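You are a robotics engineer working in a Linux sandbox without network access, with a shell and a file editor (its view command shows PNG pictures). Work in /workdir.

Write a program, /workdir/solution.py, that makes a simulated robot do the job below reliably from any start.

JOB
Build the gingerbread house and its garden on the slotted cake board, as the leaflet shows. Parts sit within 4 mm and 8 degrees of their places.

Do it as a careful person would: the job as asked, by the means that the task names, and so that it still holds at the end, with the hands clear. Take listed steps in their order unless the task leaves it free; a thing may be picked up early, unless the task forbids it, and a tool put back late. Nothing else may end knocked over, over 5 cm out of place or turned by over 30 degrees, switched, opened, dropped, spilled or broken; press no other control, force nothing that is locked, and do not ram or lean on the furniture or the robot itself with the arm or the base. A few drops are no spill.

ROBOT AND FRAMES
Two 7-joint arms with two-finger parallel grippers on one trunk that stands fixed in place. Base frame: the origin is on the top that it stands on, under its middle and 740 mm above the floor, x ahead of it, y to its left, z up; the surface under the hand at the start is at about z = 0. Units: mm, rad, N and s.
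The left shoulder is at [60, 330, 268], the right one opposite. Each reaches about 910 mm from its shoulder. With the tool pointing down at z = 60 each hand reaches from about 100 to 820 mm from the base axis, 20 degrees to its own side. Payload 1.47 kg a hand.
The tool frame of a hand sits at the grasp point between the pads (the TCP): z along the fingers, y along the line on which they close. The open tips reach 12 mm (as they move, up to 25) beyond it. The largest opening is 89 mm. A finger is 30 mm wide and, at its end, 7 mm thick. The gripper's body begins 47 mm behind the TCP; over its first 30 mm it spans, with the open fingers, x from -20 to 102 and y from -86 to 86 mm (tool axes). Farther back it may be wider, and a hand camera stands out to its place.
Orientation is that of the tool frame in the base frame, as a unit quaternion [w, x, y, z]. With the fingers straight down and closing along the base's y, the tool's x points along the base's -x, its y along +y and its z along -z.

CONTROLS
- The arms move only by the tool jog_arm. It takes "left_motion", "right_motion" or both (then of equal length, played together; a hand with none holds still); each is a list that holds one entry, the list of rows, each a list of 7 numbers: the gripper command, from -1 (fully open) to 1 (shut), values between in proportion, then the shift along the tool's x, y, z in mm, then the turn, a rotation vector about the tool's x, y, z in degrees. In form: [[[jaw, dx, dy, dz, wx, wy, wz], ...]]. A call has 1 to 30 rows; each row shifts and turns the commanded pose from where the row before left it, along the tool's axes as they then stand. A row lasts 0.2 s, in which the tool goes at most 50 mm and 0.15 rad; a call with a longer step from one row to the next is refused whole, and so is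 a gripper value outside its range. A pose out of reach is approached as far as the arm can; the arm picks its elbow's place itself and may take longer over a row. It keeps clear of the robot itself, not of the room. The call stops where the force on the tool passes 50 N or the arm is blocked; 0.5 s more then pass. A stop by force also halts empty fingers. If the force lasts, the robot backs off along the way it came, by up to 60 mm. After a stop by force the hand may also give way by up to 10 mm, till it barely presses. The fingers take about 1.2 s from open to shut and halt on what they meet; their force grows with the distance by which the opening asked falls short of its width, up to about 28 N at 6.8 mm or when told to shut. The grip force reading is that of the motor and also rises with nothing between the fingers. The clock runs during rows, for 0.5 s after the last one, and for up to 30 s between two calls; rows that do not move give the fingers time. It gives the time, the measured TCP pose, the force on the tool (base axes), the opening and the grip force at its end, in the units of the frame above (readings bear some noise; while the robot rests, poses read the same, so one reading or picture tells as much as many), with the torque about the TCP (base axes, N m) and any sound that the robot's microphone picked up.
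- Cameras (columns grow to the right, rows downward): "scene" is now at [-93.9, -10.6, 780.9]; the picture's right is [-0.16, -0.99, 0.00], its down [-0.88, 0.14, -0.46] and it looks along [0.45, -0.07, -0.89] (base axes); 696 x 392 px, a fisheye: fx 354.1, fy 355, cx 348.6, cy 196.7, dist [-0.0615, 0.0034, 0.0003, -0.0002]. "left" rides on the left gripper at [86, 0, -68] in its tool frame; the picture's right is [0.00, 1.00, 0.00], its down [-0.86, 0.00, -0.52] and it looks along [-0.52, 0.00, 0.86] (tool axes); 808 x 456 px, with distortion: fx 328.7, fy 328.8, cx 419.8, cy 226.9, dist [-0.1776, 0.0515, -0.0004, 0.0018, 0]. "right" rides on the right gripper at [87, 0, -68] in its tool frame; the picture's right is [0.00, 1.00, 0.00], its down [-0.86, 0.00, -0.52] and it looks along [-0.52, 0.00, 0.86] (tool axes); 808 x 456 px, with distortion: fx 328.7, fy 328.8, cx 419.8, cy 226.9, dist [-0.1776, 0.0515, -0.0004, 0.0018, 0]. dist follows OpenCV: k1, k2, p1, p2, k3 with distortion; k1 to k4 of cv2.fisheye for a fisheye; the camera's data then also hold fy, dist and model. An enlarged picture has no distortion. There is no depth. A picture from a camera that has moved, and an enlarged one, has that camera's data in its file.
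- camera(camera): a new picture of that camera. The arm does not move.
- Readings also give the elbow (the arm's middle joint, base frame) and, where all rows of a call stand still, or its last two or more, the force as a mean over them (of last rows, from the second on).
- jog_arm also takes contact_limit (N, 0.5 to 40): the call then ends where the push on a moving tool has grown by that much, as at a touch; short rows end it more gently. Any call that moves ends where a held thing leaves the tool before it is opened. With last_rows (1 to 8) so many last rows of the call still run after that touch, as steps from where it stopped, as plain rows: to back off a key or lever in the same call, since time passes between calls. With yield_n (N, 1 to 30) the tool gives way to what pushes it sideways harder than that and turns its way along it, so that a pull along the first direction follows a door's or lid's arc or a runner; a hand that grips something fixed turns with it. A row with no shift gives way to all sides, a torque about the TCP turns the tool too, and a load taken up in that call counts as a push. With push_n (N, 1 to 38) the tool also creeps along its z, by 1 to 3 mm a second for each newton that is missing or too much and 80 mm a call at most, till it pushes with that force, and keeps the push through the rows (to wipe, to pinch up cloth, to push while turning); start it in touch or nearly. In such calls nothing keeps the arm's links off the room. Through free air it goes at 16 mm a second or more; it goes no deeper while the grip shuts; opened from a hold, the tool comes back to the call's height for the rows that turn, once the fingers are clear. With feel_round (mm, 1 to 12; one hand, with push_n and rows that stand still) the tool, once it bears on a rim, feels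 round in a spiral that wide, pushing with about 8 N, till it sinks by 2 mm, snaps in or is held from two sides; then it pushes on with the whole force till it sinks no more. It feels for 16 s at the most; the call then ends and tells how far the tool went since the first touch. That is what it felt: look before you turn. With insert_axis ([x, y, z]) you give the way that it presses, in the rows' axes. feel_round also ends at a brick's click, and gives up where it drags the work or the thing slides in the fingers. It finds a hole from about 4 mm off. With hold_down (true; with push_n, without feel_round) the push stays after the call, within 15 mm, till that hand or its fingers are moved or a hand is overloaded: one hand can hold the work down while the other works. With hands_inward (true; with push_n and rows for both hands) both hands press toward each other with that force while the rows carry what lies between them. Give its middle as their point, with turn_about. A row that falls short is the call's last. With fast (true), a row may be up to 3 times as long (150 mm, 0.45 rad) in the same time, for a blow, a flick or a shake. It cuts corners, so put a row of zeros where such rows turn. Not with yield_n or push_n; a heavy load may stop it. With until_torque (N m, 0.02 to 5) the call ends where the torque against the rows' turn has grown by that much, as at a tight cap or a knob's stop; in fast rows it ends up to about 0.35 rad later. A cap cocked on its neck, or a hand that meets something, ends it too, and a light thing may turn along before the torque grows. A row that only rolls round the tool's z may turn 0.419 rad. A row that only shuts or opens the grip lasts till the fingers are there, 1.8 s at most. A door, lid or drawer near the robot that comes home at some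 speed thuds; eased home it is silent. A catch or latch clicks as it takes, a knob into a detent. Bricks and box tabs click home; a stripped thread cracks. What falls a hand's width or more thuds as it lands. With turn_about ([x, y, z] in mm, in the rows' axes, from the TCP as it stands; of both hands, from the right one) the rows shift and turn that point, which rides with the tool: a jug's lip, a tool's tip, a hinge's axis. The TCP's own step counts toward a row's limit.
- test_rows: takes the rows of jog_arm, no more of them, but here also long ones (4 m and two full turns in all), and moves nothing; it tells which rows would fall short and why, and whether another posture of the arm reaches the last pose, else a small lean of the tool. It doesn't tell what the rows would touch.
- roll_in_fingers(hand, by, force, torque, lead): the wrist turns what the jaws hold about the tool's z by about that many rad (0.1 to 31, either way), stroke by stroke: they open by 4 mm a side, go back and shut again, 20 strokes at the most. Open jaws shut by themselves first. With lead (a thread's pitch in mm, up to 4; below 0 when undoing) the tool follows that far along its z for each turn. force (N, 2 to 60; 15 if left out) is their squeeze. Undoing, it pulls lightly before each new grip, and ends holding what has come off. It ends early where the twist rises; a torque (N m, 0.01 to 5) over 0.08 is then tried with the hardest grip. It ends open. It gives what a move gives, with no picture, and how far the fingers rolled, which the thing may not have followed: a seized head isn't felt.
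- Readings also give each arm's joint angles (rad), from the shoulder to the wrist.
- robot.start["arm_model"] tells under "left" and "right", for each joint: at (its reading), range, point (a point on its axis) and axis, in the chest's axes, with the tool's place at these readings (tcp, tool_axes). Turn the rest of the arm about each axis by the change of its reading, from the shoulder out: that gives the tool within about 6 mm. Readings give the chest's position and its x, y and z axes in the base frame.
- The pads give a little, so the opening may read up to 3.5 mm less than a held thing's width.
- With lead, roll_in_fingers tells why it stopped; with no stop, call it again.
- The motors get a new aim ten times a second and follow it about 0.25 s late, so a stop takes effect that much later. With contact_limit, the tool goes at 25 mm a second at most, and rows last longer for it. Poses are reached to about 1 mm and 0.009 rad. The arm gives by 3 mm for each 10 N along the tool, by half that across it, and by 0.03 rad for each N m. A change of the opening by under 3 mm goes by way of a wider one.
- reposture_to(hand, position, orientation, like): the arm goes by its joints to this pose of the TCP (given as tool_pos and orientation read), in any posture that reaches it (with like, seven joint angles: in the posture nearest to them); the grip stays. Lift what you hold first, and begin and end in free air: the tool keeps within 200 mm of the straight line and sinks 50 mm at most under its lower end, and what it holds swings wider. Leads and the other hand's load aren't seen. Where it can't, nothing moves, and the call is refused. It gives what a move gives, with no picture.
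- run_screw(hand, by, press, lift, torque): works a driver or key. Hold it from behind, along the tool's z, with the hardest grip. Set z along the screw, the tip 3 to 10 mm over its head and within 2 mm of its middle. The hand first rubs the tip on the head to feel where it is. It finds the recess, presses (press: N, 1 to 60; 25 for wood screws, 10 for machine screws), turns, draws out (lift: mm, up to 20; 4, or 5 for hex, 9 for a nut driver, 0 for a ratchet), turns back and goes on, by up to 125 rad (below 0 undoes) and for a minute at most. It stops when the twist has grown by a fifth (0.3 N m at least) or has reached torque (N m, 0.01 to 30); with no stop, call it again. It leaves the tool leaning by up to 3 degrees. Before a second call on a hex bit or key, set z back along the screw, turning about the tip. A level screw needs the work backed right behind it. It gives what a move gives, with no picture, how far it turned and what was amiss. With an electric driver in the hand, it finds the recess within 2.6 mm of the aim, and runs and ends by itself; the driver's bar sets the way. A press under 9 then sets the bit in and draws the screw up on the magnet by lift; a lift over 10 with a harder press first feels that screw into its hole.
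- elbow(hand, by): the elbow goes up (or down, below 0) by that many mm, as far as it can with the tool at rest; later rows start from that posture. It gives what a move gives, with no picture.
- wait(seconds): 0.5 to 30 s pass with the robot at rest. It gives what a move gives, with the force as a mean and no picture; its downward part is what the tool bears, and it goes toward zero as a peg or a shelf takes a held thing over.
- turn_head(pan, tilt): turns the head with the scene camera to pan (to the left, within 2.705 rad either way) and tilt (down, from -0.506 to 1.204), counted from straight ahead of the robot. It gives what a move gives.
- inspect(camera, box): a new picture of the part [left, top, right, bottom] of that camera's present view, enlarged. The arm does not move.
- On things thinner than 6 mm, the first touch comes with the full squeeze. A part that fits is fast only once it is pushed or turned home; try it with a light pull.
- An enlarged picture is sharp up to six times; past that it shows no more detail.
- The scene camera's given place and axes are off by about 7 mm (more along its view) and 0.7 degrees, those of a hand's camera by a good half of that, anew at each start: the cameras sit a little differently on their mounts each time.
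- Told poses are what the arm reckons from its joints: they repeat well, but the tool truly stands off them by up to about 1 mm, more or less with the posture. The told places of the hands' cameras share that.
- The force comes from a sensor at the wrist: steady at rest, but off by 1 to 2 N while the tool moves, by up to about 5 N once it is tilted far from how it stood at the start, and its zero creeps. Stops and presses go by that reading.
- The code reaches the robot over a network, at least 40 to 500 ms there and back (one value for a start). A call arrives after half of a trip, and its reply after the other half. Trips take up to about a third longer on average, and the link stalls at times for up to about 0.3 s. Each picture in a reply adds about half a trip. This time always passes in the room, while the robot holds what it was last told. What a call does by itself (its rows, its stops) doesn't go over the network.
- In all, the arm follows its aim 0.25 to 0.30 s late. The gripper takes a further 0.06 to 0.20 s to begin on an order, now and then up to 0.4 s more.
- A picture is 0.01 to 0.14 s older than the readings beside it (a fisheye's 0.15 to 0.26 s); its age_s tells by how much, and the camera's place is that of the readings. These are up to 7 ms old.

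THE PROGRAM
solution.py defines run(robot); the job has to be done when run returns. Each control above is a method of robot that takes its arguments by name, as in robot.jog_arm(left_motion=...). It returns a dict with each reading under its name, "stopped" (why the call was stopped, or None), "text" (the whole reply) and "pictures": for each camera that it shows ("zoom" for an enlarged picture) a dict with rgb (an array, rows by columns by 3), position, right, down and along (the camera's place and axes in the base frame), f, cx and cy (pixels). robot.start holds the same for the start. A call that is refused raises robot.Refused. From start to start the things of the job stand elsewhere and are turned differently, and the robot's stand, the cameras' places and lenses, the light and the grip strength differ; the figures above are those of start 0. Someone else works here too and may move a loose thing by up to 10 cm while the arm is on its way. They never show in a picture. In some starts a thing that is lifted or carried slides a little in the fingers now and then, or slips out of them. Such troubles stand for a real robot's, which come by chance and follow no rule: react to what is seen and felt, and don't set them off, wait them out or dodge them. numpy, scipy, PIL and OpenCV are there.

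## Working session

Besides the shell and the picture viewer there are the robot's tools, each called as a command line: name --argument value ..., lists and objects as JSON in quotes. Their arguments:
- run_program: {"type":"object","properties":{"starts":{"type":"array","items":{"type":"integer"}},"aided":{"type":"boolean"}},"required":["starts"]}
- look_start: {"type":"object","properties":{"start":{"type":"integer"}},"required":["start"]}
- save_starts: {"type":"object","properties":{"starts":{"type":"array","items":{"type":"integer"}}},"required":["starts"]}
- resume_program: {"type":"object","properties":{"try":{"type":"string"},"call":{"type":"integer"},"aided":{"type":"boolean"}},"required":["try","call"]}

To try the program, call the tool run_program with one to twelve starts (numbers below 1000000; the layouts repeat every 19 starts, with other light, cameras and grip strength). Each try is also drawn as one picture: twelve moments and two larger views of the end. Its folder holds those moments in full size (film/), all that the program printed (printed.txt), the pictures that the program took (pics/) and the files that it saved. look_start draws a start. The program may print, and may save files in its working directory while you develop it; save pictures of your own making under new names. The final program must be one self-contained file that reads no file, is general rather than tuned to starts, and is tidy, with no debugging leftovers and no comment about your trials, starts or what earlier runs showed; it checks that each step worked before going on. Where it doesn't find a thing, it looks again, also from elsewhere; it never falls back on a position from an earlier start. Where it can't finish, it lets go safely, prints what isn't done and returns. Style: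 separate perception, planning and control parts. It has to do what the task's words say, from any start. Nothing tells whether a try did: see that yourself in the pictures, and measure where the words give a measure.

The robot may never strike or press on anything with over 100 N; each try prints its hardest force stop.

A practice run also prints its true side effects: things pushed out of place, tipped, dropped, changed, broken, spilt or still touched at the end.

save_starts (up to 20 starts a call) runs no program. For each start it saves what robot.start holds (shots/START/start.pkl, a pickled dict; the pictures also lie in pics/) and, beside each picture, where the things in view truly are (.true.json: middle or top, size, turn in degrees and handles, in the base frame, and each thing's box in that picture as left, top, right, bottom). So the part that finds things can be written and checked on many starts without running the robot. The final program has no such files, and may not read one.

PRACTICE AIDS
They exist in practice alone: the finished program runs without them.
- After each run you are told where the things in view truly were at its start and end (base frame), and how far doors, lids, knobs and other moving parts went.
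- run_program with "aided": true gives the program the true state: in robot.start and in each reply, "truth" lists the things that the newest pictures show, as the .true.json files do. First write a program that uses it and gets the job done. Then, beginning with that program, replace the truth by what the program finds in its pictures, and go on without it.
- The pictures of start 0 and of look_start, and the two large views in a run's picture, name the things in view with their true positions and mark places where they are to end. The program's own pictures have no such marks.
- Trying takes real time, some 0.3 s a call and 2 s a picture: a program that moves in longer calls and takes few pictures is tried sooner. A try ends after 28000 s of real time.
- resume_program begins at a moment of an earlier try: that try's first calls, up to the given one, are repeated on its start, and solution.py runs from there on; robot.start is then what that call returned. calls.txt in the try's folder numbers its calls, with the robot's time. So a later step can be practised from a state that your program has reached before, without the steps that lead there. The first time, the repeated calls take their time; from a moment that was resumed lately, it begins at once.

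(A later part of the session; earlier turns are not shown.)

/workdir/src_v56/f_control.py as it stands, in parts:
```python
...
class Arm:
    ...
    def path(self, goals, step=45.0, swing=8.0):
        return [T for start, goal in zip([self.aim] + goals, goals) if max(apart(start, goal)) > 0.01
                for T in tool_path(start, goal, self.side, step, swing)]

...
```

View /workdir/v/s.png

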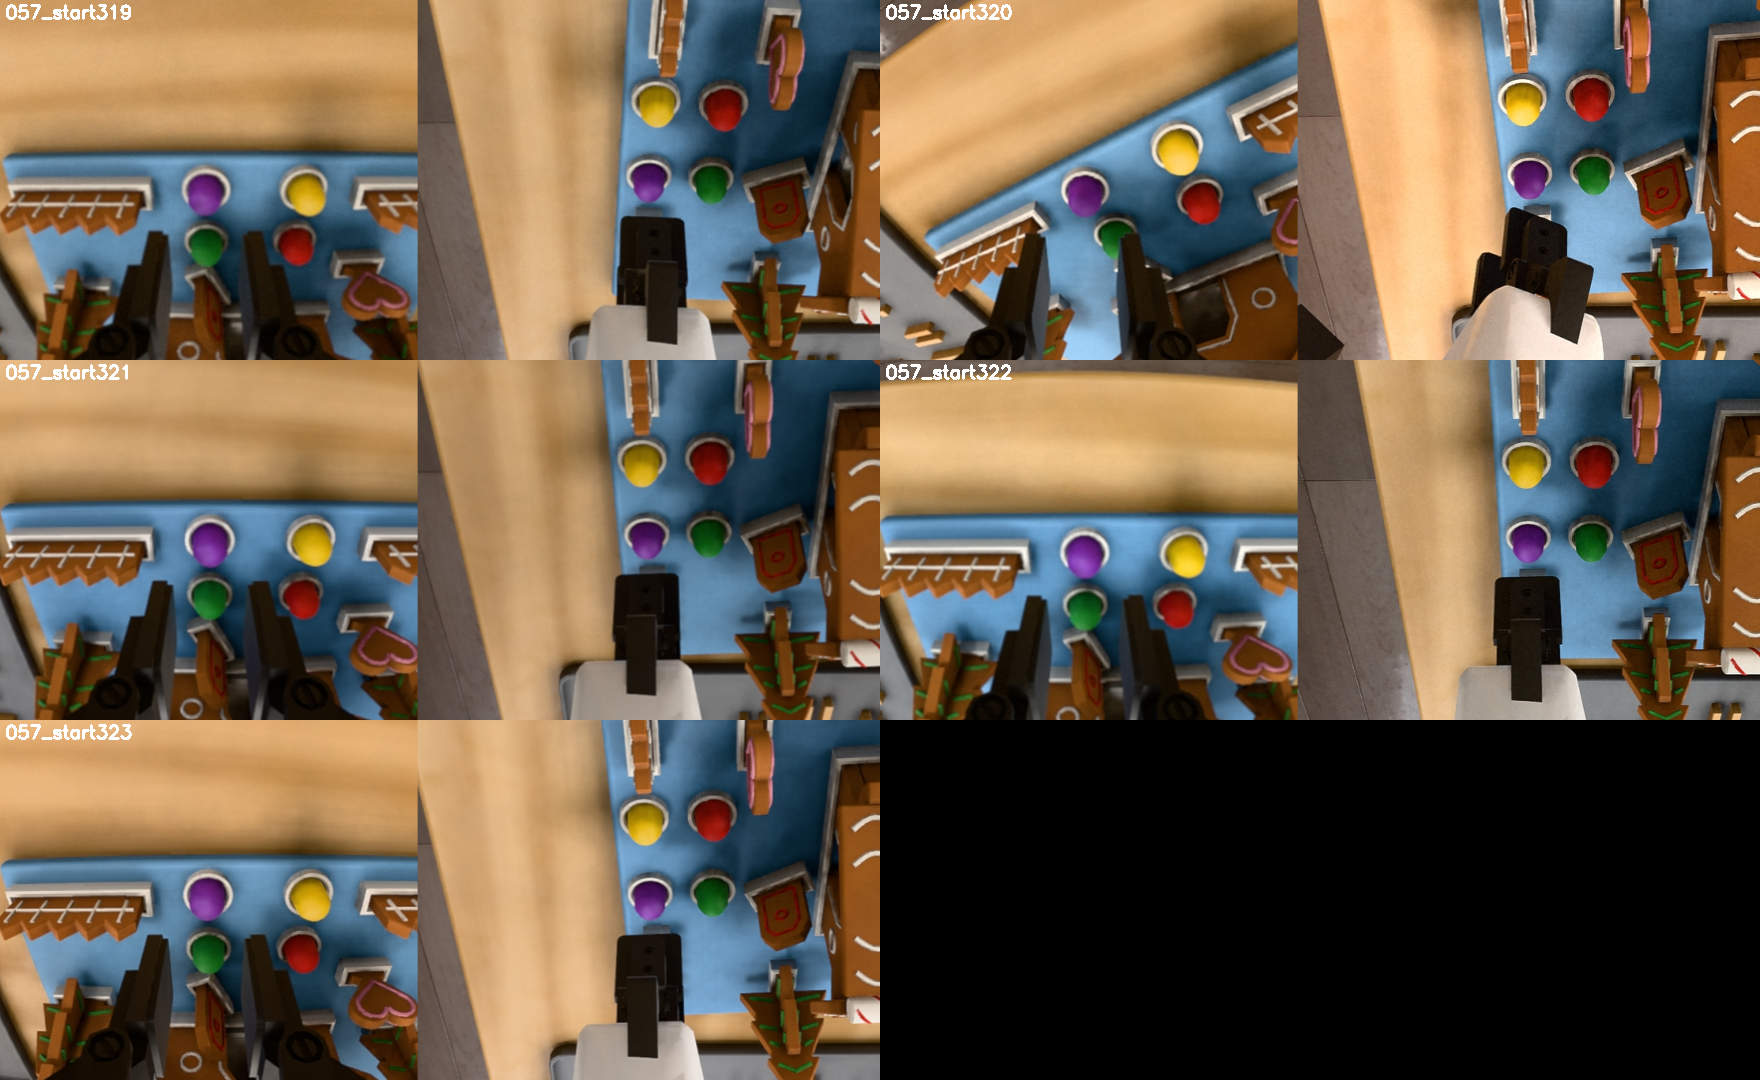

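View /workdir/runs/057_start320/film.png

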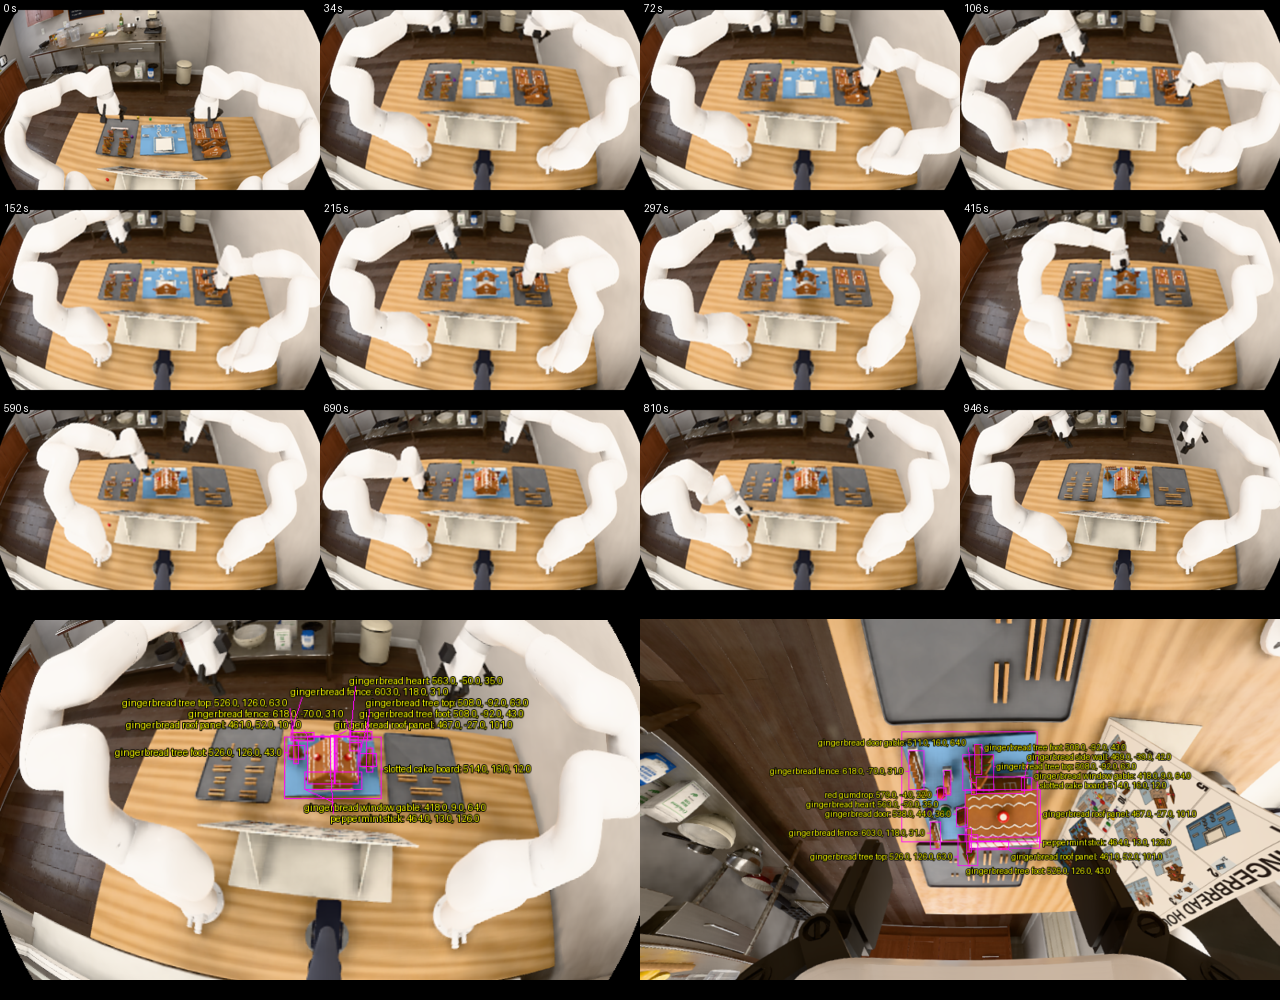

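```bash
cd /workdir && cat > t40.py <<'E'
import glob,os,sys,difflib
def seq(r):
    fs=sorted(glob.glob(r+'/pics/*.png'),key=lambda f:int(os.path.basename(f).split('_')[0]))
    return fs
def calls(r):
    return [l.split() for l in open(r+'/calls.txt')]
def blocks(r):
    out=[];cur=None
    for c in calls(r):
        if c[3] in('camera','inspect'):
            if cur is None: cur=[c[0],c[1],'']; out.append(cur)
            cur[2]+=c[3][0]
        else: cur=None
    return out
ref=blocks('runs/056_start314')
for r in sorted(glob.glob('runs/05[67]*')):
    b=blocks(r)
    sm=difflib.SequenceMatcher(None,[x[2] for x in ref],[x[2] for x in b],autojunk=False)
    print(r,len(b),[(t,[x[2] for x in ref[i1:i2]],b[j1:j2]) for t,i1,i2,j1,j2 in sm.get_opcodes() if t!='equal'])
print([x[2] for x in ref])
E
python3 t40.py; ls runs/056_start315/pics | head -12; awk 'NF>4' runs/05[67]*/calls.txt | head
```

```text
runs/056_start314 99 []
runs/056_start315 102 [('insert', [], [['511', '700.9', 'cciiii'], ['518', '707.6', 'c'], ['521', '710.7', 'c']])]
runs/056_start316 101 [('insert', [], [['38', '67.6', 'c'], ['41', '72.2', 'c'], ['64', '106.7', 'cii'], ['68', '114.0', 'cii'], ['73', '120.4', 'cii'], ['78', '127.3', 'c'], ['81', '131.8', 'c'], ['96', '154.8', 'cii'], ['100', '162.2', 'cii'], ['105', '169.0', 'cii'], ['111', '177.9', 'c'], ['114', '183.0', 'c'], ['137', '217.9', 'cii'], ['142', '229.8', 'cii'], ['147', '236.9', 'cii'], ['152', '245.0', 'c'], ['155', '249.2', 'c'], ['166', '267.3', 'cii'], ['171', '280.1', 'cii'], ['176', '287.6', 'cii'], ['181', '296.2', 'c'], ['184', '300.4', 'c'], ['204', '334.9', 'cii'], ['208', '342.4', 'cii'], ['213', '348.8', 'cii'], ['218', '356.5', 'c'], ['221', '360.6', 'c'], ['238', '387.1', 'cii'], ['242', '394.3', 'cii'], ['247', '401.8',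 'cii'], ['252', '412.6', 'c'], ['255', '416.6', 'c'], ['261', '427.5', 'cii'], ['265', '435.5', 'cii'], ['270', '443.7', 'cii'], ['275', '453.2', 'c'], ['278', '460.8', 'cciii']]), ('delete', ['c', 'c', 'cii', 'cii', 'cii', 'c', 'c', 'cii', 'cii', 'cii', 'c', 'c', 'cii', 'cii', 'cii', 'c', 'c', 'cii', 'cii', 'cii', 'c', 'c', 'cii', 'cii', 'cii', 'c', 'c', 'cii', 'cii', 'cii', 'c', 'c', 'cii', 'cii', 'cii'], [])]
runs/056_start317 99 []
runs/056_start318 100 [('delete', ['cii'], []), ('insert', [], [['619', '986.3', 'cciiii'], ['627', '999.3', 'c']])]
runs/057_start319 99 []
runs/057_start320 101 [('insert', [], [['56', '75.2', 'cciii'], ['63', '86.5', 'c'], ['66', '90.0', 'c']]), ('insert', [], [['96', '125.3', 'cii'], ['101', '129.8', 'cii'], ['106', '135.7', 'c'], ['109', '139.9', 'c'], ['141', '176.8', 'cii'], ['145', '182.5', 'cii'], ['150', '187.4', 'cii'], ['156', '192.9', 'c'], ['159', '196.2', 'c'], ['197', '238.9', 'cii'], ['202', '248.2', 'cii'], ['207', '252.0', 'cii'], ['215', '261.9', 'c'], ['218', '265.1', 'c'], ['244', '296.9', 'cii'], ['249', '306.6', 'cii'], ['254', '310.9', 'cii'], ['259', '317.3', 'c'], ['262', '320.4', 'c'], ['301', '368.1', 'cii'], ['305', '373.5', 'cii'], ['310', '378.3', 'cii'], ['315', '384.0', 'c'], ['318', '387.4', 'c'], ['333', '405.6', 'cii'], ['337', '411.3', 'cii'], ['342', '416.6', 'cii'], ['347', '424.4', 'c'], ['350', '427.0', 'c'], ['356', '435.2', 'cii'], ['360', '441.4', 'cii'], ['365', '446.3', 'cii'], ['370', '452.3', 'c'], ['373', '454.8', 'c'], ['379', '463.9', 'cii'], ['383', '468.7', 'cii'], ['388', '473.9', 'cii'], ['393', '484.2', 'c'], ['396', '486.8', 'c']]), ('delete', ['c', 'c', 'cii', 'cii', 'cii', 'c', 'c', 'cii', 'cii', 'cii', 'c', 'c', 'cii', 'cii', 'cii', 'c', 'c', 'cii', 'cii', 'cii', 'c', 'c', 'cii',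 'cii', 'cii', 'c', 'c', 'cii', 'cii', 'cii', 'c', 'c', 'cii', 'cii', 'cii', 'c', 'c', 'cii', 'cii', 'cii'], [])]
runs/057_start321 100 [('insert', [], [['35', '61.4', 'c'], ['38', '65.9', 'c'], ['60', '101.7', 'cii'], ['64', '108.8', 'cii'], ['69', '115.5', 'cii'], ['74', '125.7', 'c'], ['77', '130.2', 'c'], ['94', '157.6', 'cii'], ['98', '164.6', 'cii'], ['103', '170.9', 'cii'], ['109', '178.6', 'c'], ['112', '182.8', 'c'], ['131', '209.7', 'cii'], ['136', '220.9', 'cii'], ['141', '227.4', 'cii'], ['146', '235.4', 'c'], ['149', '239.7', 'c'], ['172', '275.0', 'cii'], ['179', '289.8', 'cii'], ['187', '306.4', 'c'], ['190', '310.4', 'c'], ['198', '323.7', 'cii'], ['202', '330.7', 'cii'], ['207', '337.5', 'cii'], ['212', '345.2', 'c'], ['215', '349.7', 'c'], ['232', '374.7', 'cii'], ['236', '381.9', 'cii'], ['241', '389.0', 'cii'], ['246', '398.6', 'c'], ['249', '402.3', 'c'], ['255', '412.2', 'cii'], ['259', '418.9', 'cii'], ['264', '424.8', 'cii'], ['269', '432.8', 'c'], ['272', '439.5', 'cciii']]), ('delete', ['c', 'c', 'cii', 'cii', 'cii', 'c', 'c', 'cii', 'cii', 'cii', 'c', 'c', 'cii', 'cii', 'cii', 'c', 'c', 'cii', 'cii', 'cii', 'c', 'c', 'cii', 'cii', 'cii', 'c', 'c', 'cii', 'cii', 'cii', 'c', 'c', 'cii', 'cii', 'cii'], [])]
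runs/057_start322 99 []
runs/057_start323 99 []
['c', 'ci', 'ci', 'cciiiiiiiiiiiiiiii', 'c', 'c', 'cii', 'cii', 'cii', 'c', 'c', 'cii', 'cii', 'cii', 'c', 'c', 'cii', 'cii', 'cii', 'c', 'c', 'cii', 'cii', 'cii', 'c', 'c', 'cii', 'cii', 'cii', 'c', 'c', 'cii', 'cii', 'cii', 'c', 'c', 'cii', 'cii', 'cii', 'c', 'c', 'cii', 'cii', 'cii', 'c', 'c', 'cii', 'cii', 'cii', 'c', 'c', 'cii', 'cii', 'cii', 'c', 'c', 'cii', 'cii', 'cii', 'c', 'c', 'cii', 'cii', 'cii', 'c', 'c', 'cii', 'cii', 'cii', 'c', 'c', 'cii', 'cii', 'cii', 'c', 'c', 'cii', 'cii', 'cii', 'c', 'c', 'cii', 'cii', 'cii', 'c', 'c', 'cii', 'cii', 'cii', 'c', 'c', 'cii', 'cii', 'cii', 'c', 'c', 'cii', 'cii', 'cii']
000_left.json
000_left.png
000_right.json
000_right.png
000_scene.json
000_scene.png
002_scene.json
002_scene.png
008_left.json
008_left.png
009_zoom.json
009_zoom.png
```

```bash
cd /workdir && cat > t41.py <<'E'
import glob,sys
from t40b import blocks
for r in ['056_start315','056_start316','056_start318','057_start320','057_start321']:
    b=blocks('runs/'+r)
    print(r,' '.join(f"{x[2]}@{x[0]}" if x[2] not in('c','cii') else x[2] for x in b))
E
sed -n '1,15p' t40.py > t40b.py; python3 t41.py; grep -n "def \|^class " solution.py | sed -n '1,400p' | awk '{printf "%s %s %s | ", $1,$2,$3}' | cut -c1-6000
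```

```text
056_start315 c ci@7 ci@14 cciiiiiiiiiiiiiiii@18 c c cii cii cii c c cii cii cii c c cii cii cii c c cii cii cii c c cii cii cii c c cii cii cii c c cii cii cii c c cii cii cii c c cii cii cii c c cii cii cii c c cii cii cii c c cii cii cii c c cii cii cii c c cii cii cii c c cii cii cii c c cciiii@511 c c cii cii cii c c cii cii cii c c cii cii cii c c cii cii cii
056_start316 c ci@7 ci@14 cciiiiiiiiiiiiiiii@18 c c cii cii cii c c cii cii cii c c cii cii cii c c cii cii cii c c cii cii cii c c cii cii cii c c cii cii cii c cciii@278 c c cii cii cii c c cii cii cii c c cii cii cii c c cii cii cii c c cii cii cii c c cii cii cii c c cii cii cii c c cii cii cii c c cii cii cii c c cii cii cii c c cii cii cii c c cii cii cii
056_start318 c ci@7 ci@14 cciiiiiiiiiiiiiiii@18 c c cii cii cii c c cii cii cii c c cii cii cii c c cii cii cii c c cii cii cii c c cii cii cii c c cii cii cii c c cii cii cii c c cii cii cii c c cii cii cii c c cii cii cii c c cii cii c c cii cii cii c c cii cii cii c c cii cii cii c c cii cii cii c c cii cii cii c cciiii@619 c c cii cii cii c c cii cii cii
057_start320 c ci@7 ci@14 cciiiiiiiiiiiiiiii@18 c c cciii@56 c c cii cii cii c c cii cii cii c c cii cii cii c c cii cii cii c c cii cii cii c c cii cii cii c c cii cii cii c c cii cii cii c c cii cii c c cii cii cii c c cii cii cii c c cii cii cii c c cii cii cii c c cii cii cii c c cii cii cii c c cii cii cii c c cii cii cii c c cii cii cii c c cii cii cii
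057_start321 c ci@7 ci@11 cciiiiiiiiiiiiiiii@15 c c cii cii cii c c cii cii cii c c cii cii cii c c cii cii c c cii cii cii c c cii cii cii c c cii cii cii c cciii@272 c c cii cii cii c c cii cii cii c c cii cii cii c c cii cii cii c c cii cii cii c c cii cii cii c c cii cii cii c c cii cii cii c c cii cii cii c c cii cii cii c c cii cii cii c c cii cii cii
24:def pose(xyz=(0, 0, | 32:def flat(x=0, y=0, | 37:def inverse(T):  | 41:def moved(T, shift): | 46:def raised(T, height): | 50:def apply(T, points): | 54:def turn_of(T):  | 58:def twist_of(T):  | 63:def apart(A, B): | 69:def yaw_of(T):  | 73:def wrap(angle, period=360.0): | 77:def unit(v):  | 82:class Solid:  | 85: def __init__(self, | 104:def loft(loops, paint, | 114:def rectangle(length, width, | 118:def circle(radius, z, | 122:def block(length, width, | 126:def lathe(profile, paint, | 130:def rod(start, end, | 137:class Body:  | 140: def __init__(self, | 146: def middle(self): | 149: def box(self, | 153: def covers(self, | 157: def points(self): | 161: def at(self, | 191:def cookie(half):  | 217:def board_shape():  | 219: def frame(length, | 242:def tray_shape(side):  | 243: def rounded(inset, | 257:def place_on_tray(kind, x, | 263:def leaflet_shape():  | 270:def fingertip_reach(opening):  | 276:def gripper_shape(opening):  | 282: def section(inner, | 299:def camera_pose(picture):  | 304:class View:  | 307: def __init__(self, | 321: def balance(self, | 324: def _straighten(self, | 336: def pixels(self, | 340: def project(self, | 343: def scale(self, | 347: def lookup(self, | 353: def colours(self, | 358:def ramp(value, low, | 362:def likeness(rgb, paint): | 389:def clipped(polygon, near=8.0): | 400:class Drawing:  | 403: def __init__(self, | 414: def _draw(self, | 440: def painted(self): | 443: def mask(self, | 447: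 def outline(self, | 477:class Edges:  | 480: def __init__(self, | 492: def _search(self, | 510: def misses(self): | 516:def agreement(edges):  | 521:def adjust(place, spread, | 526: def misses(z): | 540:def match_edges(views, targets, | 545:def fit(place, spread, | 565:def level_grid(z, centre, | 571:def match_pattern(view, grid, | 587:def plate_pattern(x, y, | 593:def find_board(view):  | 595: def pattern(x, | 603:def find_tray(view, near): | 611:def find_leaflet(view, near): | 619:def find_gumdrop(kind, views, | 637:def find_part(part, views, | 658:def find_knob(views, scenery, | 670:def colour_cast(view, board): | 677:def shift_bodies(bodies, pivot, | 681: def place(x): | 689:def shift_view(view):  | 693: def place(x): | 698:def spreads(mm, degrees): | 702:class Part(Body):  | 705: def __init__(self, | 710:class Scene:  | 713: def __init__(self): | 719: def bodies(self, | 723: def ground(self, | 730: def group(self, | 734: def register(self, | 747: def register_afresh(self, | 758: def settle(self, | 769: def locate_board(self, | 774: def locate_leaflet(self, | 779: def locate_tray(self, | 791: def locate_gumdrop(self, | 808: def size_up(self, | 823: def locate_part(self, | 834: def refit(self, | 842: def place(x): | 850: def best_fit(self, | 863:class Eyes:  | 866: def __init__(self, | 873: def correct(self, | 877: def view(self, | 883: def look(self, | 887: def zoom(self, | 902: def zoom_all(self, | 905: def face(self, | 911: def calibrate(self, | 921: def place(x): | 956:def roof_seat(sign):  | 986:def part_for(scene, step): | 996:def seat_of(scene, step): | 1004:def overlap(part):  | 1009:def tool_pose(xyz, yaw, | 1014:def viewpoint(target, distance, | 1020:def easy_yaw(T, side): | 1025:def lean_and_yaw(T, side): | 1033:def tool_path(start, goal, | 1040:def wrist_of(T,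 side): | 1046:def stretch(T, side): | 1050:def arm_line(T, side): | 1060:def overhang(T, side): | 1065:def leaflet_room(T, side, | 1074:def hand_boxes(opening):  | 1086:def clearance(T, opening, | 1095:def obstacles_near(scene, place, | 1097: def topmost(points): | 1107:def tipped(kind, at): | 1111:def turns_of(kind, at): | 1120:def grips_of(kind, seat): | 1146:def posture_cost(T, side): | 1154:def best_turn(scene, at, | 1172:def plan_step(scene, part, | 1190:def free_place(scene, part): | 1200:def righting_step(scene, part): | 1202: def step_to(seat): | 1213:def way_in(step, seat): | 1215: def down(T, | 1230:def hop(start, goal, | 1247:def route(scene, start, | 1274:class Trouble(Exception):  | 1278:class Arm:  | 1281: def __init__(self, | 1287: def tool(self): | 1292: def joints(self): | 1296: def wound(self): | 1301: def opening(self): | 1305: def force(self): | 1309: def squeeze(self): | 1313: def holds(self): | 1316: def body(self): | 1324: def path(self, | 1328: def follow(self, | 1353: def move(self, | 1356: def unwind(self): | 1361: def straighten(self): | 1371: def open_to(self, | 1375: def centre_on(self, | 1383: def grip(self, | 1408:class Builder:  | 1409: def __init__(self, | 1417: def other(self, | 1420: def travel(self, | 1429: def watch(self, | 1436: def make_room(self, | 1441: def innermost_first(self): | 1446: def overlook(self, | 1455: def find_table_top(self): | 1469: def survey(self, | 1497: def take_stock(self, | 1516: def spot(self, | 1525: def look_round(self, | 1536: def measure(self, | 1549: def check(self, | 1564: def approach(self, | 1582: def pick(self, | 1598: def hover(self, | 1610: def lower(self, | 1630: def put_back(self, | 1638: def let_go(self, | 1645: def carry(self, | 1664: def build(self, | 1676: def stand_clear(self): | 1682:def persist(action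, *arguments): | 1690:def run(robot):  | 
```

```bash
cd /workdir && sed -n '1408,1720p' solution.py
```

```text
class Builder:
    def __init__(self, robot):
        readings = dict(robot.start)
        self.arms = {side: Arm(robot, side, readings) for side in SIGNS}
        self.eyes = Eyes(robot, self.arms)
        self.scene = Scene()

    # ---- getting about ----

    def other(self, arm):
        return self.arms["left" if arm.side == "right" else "right"]

    def travel(self, arm, goal, straightened=False):
        """Takes a hand over the things on the table. A wound arm is straightened: with a load, only if it has to be."""
        stopped = arm.move(*route(self.scene, arm.aim, goal, arm.side, max(arm.asked, 20), arm.load))
        if arm.wound and not straightened and (stopped == FELL_SHORT or not (stopped or arm.load)):
            arm.straighten()
            self.travel(arm, goal, True)
        elif stopped:
            raise Trouble(f"the {arm.side} arm did not get through ({stopped})")

    def watch(self, arm, target, distance=420):
        """Brings an idle arm to its side of the board, with its camera on a target."""
        goal = viewpoint(target, distance, 270 * SIGNS[arm.side], 45)
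        arm.asked = FULL_OPENING
        if apart(arm.aim, goal)[0] > 40:
            self.travel(arm, goal)

    def make_room(self, arm, part, seat):
        """Has the other arm watch a seat from beyond all the places that this one has to pass."""
        farthest = min((T[1, 3] for T in (arm.aim, part.pose, seat)), key=lambda y: y * SIGNS[arm.side])
        self.watch(self.other(arm), (seat[0, 3], farthest, 50), 560 if part.name == "roof panel" else 420)

    def innermost_first(self):
        return sorted(self.arms.values(), key=lambda arm: (arm.aim - self.scene.board.pose)[1, 3] * SIGNS[arm.side])

    # ---- looking ----

    def overlook(self, turn):
        """Views from high over both sides of the table, from another stand at each turn, and the head's."""
        centre, (x, y) = self.scene.board.pose[:3, 3], STANDS[turn % len(STANDS)]
        for arm in self.innermost_first():
            arm.asked = FULL_OPENING
            self.travel(arm, viewpoint(centre + (x, y * SIGNS[arm.side], 0), 430, 180 * SIGNS[arm.side], 78))
        views = {side: self.eyes.look(side) for side in SIGNS}
        return {**views, "scene": self.eyes.zoom("scene", centre + (-60, 250, 0), 1000)}

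    def find_table_top(self):
        """Finds the board and the leaflet roughly, with the head."""
        for ahead in GLANCES:
            self.eyes.face(ahead)
            head = self.eyes.look("scene")
            board = find_board(head)
            if board is not None:
                self.scene.board.pose = board
                self.scene.locate_leaflet(head)
                return head
            for arm in self.innermost_first():
                self.watch(arm, ahead[:1] + (0, 50), 520)
        raise Trouble("the board was not found")

    def survey(self, turn):
        """Finds the things on the table and calibrates the cameras."""
        scene, eyes = self.scene, self.eyes
        head = self.find_table_top()
        centre = scene.board.pose[:3, 3]
        for arm in self.arms.values():
            arm.unwind()
        views = []
        for arm in self.innermost_first()[::-1]:
            self.watch(self.other(arm), centre)
            self.travel(arm, viewpoint(centre + (10, 0, 0), 260, 95 * SIGNS[arm.side], 62))
            views += [eyes.look(arm.side), eyes.zoom(self.other(arm).side, centre, 420)]
        overviews = self.overlook(turn)
        views += [overviews[side] for side in SIGNS] + eyes.zoom_all(centre, 440)
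        if not eyes.calibrate(views, scene):
            raise Trouble("the board was not seen well")
        for view in (head, overviews["scene"]):
            eyes.correct(view)
        scene.locate_leaflet(head)
        for side in SIGNS:
            scene.locate_tray(side, [overviews[side], overviews["scene"]])
        for kind in GUMDROPS:
            scene.locate_gumdrop(kind, list(overviews.values()), eyes.zoom_all)
        if len(scene.trays) < len(SIGNS):
            raise Trouble("a tray was not found")
        if scene.leaflet is None and turn == 0:
            raise Trouble("the leaflet was not found")

    def take_stock(self, step, turn):
        """Looks over the table again for the part of a step."""
        scene, part = self.scene, part_for(self.scene, step)
        overviews = self.overlook(turn)
        views = list(overviews.values())
        if not scene.locate_board(views):
            raise Trouble("the board was not found")
        for side in SIGNS:
            scene.locate_tray(side, [overviews[side], overviews["scene"]])
        if step.kind in GUMDROPS:
            found = scene.locate_gumdrop(step.kind, views, self.eyes.zoom_all)
        else:
            side = "left" if part.middle[1] > scene.board.middle[1] else "right"
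            views = [self.eyes.zoom(camera, part.middle, 520) for camera in (side, "scene")]
            anchor, on_anchor = seat_of(scene, step)
            found = scene.locate_part(part, views, anchor.pose @ on_anchor)
        if not found:
            raise Trouble("it was not found")

    def spot(self, arm, part, shifts, spread, least):
        """Fits a part that is about to be taken in the hand's own view, starting from some shifts of it."""
        views = [self.eyes.look(arm.side)]
        before = part.pose
        quality = self.scene.best_fit(part, views, [before @ flat(*shift) for shift in shifts], spread)
        if quality < least:
            part.pose = before
            raise Trouble("it is not where it was")

    def look_round(self, arm, part):
        """Views of a part from three sides, set right by the board, and the tool's pose as they have it."""
        views = [self.eyes.look(arm.side)]
        views += [self.eyes.zoom(camera, part.middle, 340) for camera in ("scene", self.other(arm).side)]
        on_camera = inverse(views[0].pose) @ arm.tool
        fits = self.scene.register(views)
        if fits < SEEN and self.scene.board.covers(part.middle):
            if not self.scene.locate_board([self.eyes.look("scene"), self.eyes.look(self.other(arm).side)]):
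                raise Trouble("the board is not where it was")
        return views, views[0].pose @ on_camera

    def measure(self, arm):
        """Finds the held part, which may have slid down in the fingers. Gives its pose on the tool as that is told."""
        part = arm.load
        views, tool = self.look_round(arm, part)
        held = tool @ arm.in_hand
        spread = (1, 0.8, 4, 0.6, 5, 5 if part.name == "roof panel" else 0.6)
        guesses = [held @ flat(z=-slide) for slide in (0, 9, 18)]
        quality = self.scene.best_fit(part, views, guesses, spread, (6, 3, 1.5, 1.2), inverse(arm.in_hand) @ flat(z=12))
        if quality < SEEN or not arm.holds:
            raise Trouble("it was not seen in the hand")
        arm.in_hand = inverse(tool) @ part.pose
        return inverse(arm.tool) @ part.pose

    def check(self, part, arm, anchor, on_anchor):
        """Makes sure that a part is at its seat."""
        part.pose = anchor.pose @ on_anchor
        views, _ = self.look_round(arm, part)
        part.pose = seat = anchor.pose @ on_anchor
        if part.name in GUMDROPS:
            quality = self.scene.size_up(part, views)
        else:
            quality = self.scene.refit(part, views, (2, 2, 2, 2, 2, 3), (4, 2, 1.2, 1.2))
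        distance, angle = np.linalg.norm(part.middle - part.at(seat).middle), apart(part.pose, seat)[1]
        if quality < SEEN or distance > 3.3 or angle > 5.2:
            raise Trouble("it does not sit in its place")

    # ---- handling ----

    def approach(self, part, step, seat):
        """Plans a step, brings the hand over the part and looks at it from there."""
        spread = (3, 3, 0.3, 0.1, 0.1, 0.1) if step.kind in GUMDROPS else (2, 2, 0.3, 1, 0.3, 2)
        for _ in range(3):
            plan = plan_step(self.scene, part, step, seat)
            if plan is None:
                raise Trouble("it is out of reach")
            arm = self.arms[plan.side]
            part.pose = expected = part.pose @ plan.pick_turn
            self.make_room(arm, part, seat)
            arm.asked = plan.opening
            self.travel(arm, part.pose @ flat(z=overlap(part) + 35) @ plan.grip)
            self.make_room(arm, part, seat)
            self.spot(arm, part, AROUND, spread, 0.45)
            if apart(expected, part.pose)[0] < 3.5:
                break
        return plan

    def pick(self, arm, part, plan, least):
        """Takes the part and lifts it a little."""
        goal = part.pose @ plan.grip
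        arm.move(part.pose @ flat(z=overlap(part) + 8) @ plan.grip)
        stopped = arm.move(goal, step=5, contact_limit=TOUCH)
        if stopped and apart(arm.tool, goal)[0] > 3:
            raise Trouble("the fingers met something")
        self.spot(arm, part, AROUND[:1], (1.5, 1.5, 0.3, 0.1, 0.1, 0.1), least)
        arm.centre_on(part.pose @ plan.grip)
        if not arm.grip(HOLDS[part.name]):
            raise Trouble("the fingers closed on nothing")
        x, _, z = (plan.grip @ inverse(arm.tool) @ part.pose)[:3, 3]
        arm.load, arm.in_hand = part, inverse(plan.grip) @ flat(x, 0, z)
        if arm.move(moved(arm.aim, 12 * part.pose[:3, 2]), step=4) or not arm.holds:
            raise Trouble("it did not come along")

    def hover(self, arm, step, anchor, on_anchor):
        """Brings the held part over a seat on another body and measures it there."""
        for _ in range(3):
            seat = anchor.pose @ on_anchor
            goal = way_in(step, seat)[0] @ inverse(arm.in_hand)
            if max(apart(arm.aim, goal)) > 8:
                self.travel(arm, goal)
            on_tool = self.measure(arm)
            if apart(seat, anchor.pose @ on_anchor)[0] < 8:
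                return on_tool
        raise Trouble("its seat does not keep still")

    def lower(self, arm, step, anchor, on_anchor):
        """Lowers the held part into a seat on another body; where it sticks, it is drawn out for another try."""
        part = arm.load
        for nudge in NUDGES:
            on_tool = self.hover(arm, step, anchor, on_anchor)
            seat = anchor.pose @ on_anchor
            way = [T @ inverse(on_tool) for T in way_in(step, seat @ flat(y=nudge))]
            stopped = arm.follow(arm.path(way[:1], 4, 3) + way[1:], contact_limit=TOUCH)
            if arm.holds and 3 < (arm.tool @ on_tool - seat)[2, 3] < step.entry - 1:
                stopped = arm.move(raised(arm.aim, way[-1][2, 3] - arm.aim[2, 3]), step=1.5, contact_limit=FIRM)
            if not arm.holds:  # the check tells whether it has dropped home
                return
            if (arm.tool @ on_tool - seat)[2, 3] < SEATED:
                self.measure(arm)
                if (part.box() - part.at(seat).box())[:, 2].max() < SEATED + 1.3:
                    return
            reached = np.argmin([sum(apart(arm.aim, T)) for T in way])
            arm.move(*way[:reached][::-2], way[0])
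        raise Trouble("it does not go into its seat")

    def put_back(self, arm, step, home):
        """Returns the held part to where it stood, or at least sets it down."""
        try:
            self.lower(arm, step, arm.load.at(home), np.eye(4))
        except Trouble:
            if arm.holds:
                arm.move(raised(arm.aim, -arm.load.box()[:, 2].min()), step=5, contact_limit=TOUCH)

    def let_go(self, arm, part):
        """Opens the fingers a little and draws them off a part."""
        arm.load = None
        arm.open_to(max(arm.asked, HOLDS[part.name].width + RELEASE_GAP))
        clear = moved(arm.aim, part.pose[:3, 2] * (overlap(part) + 5))
        arm.follow(arm.path([clear], 10) + [raised(clear, 30)])

    def carry(self, part, step, turn):
        """Takes a part to the seat of a step and lets it go. Gives the arm, and the seat as a pose on another body."""
        anchor, on_anchor = seat_of(self.scene, step)
        plan = self.approach(part, step, anchor.pose @ on_anchor)
        arm, home, on_anchor = self.arms[plan.side], part.pose, on_anchor @ plan.seat_turn
        try:
            self.pick(arm, part, plan, SEEN if turn else 0.45)
            if step.kind == "roof panel":  # it is carried level, so that it would land with its knob up
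                seat = anchor.pose @ on_anchor
                self.travel(arm, flat(*seat[:3, 3] + (0, 0, 65), yaw_of(seat)) @ plan.grip)
            self.lower(arm, step, anchor, on_anchor)
        except Trouble:
            if arm.holds:
                self.put_back(arm, step, home)
            raise
        finally:
            self.let_go(arm, part)
        return arm, anchor, on_anchor

    def build(self, step, turn):
        """One attempt at a step. All but the first begin with a new look over the table."""
        if turn or part_for(self.scene, step) is None:
            self.take_stock(step, turn)
        for _ in range(3):
            part = part_for(self.scene, step)
            if part.name not in LYING:
                return self.check(part, *self.carry(part, step, turn))
            self.carry(part, righting_step(self.scene, part), turn)
            self.take_stock(step, turn)
        raise Trouble("it lies on its side")

    def stand_clear(self):
        for arm in self.innermost_first():
            with contextlib.suppress(Trouble):
                self.watch(arm, self.scene.board.middle, 520)


def persist(action, *arguments):
    """Repeats an action, which is told the number of its turn, till it goes through."""
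    for turn in range(ATTEMPTS - 1):
        with contextlib.suppress(Trouble):
            return action(*arguments, turn)
    return action(*arguments, ATTEMPTS - 1)


def run(robot):
    builder = Builder(robot)
    to_do = list(STEPS)
    try:
        persist(builder.survey)
        while to_do:
            persist(builder.build, to_do[0])
            to_do.pop(0)
        print("The house and its garden are built.")
    except Trouble as trouble:
        print(f"Stopped at the {to_do[0].kind}: {trouble}. Not done: {', '.join(step.kind for step in to_do)}.")
    builder.stand_clear()
```

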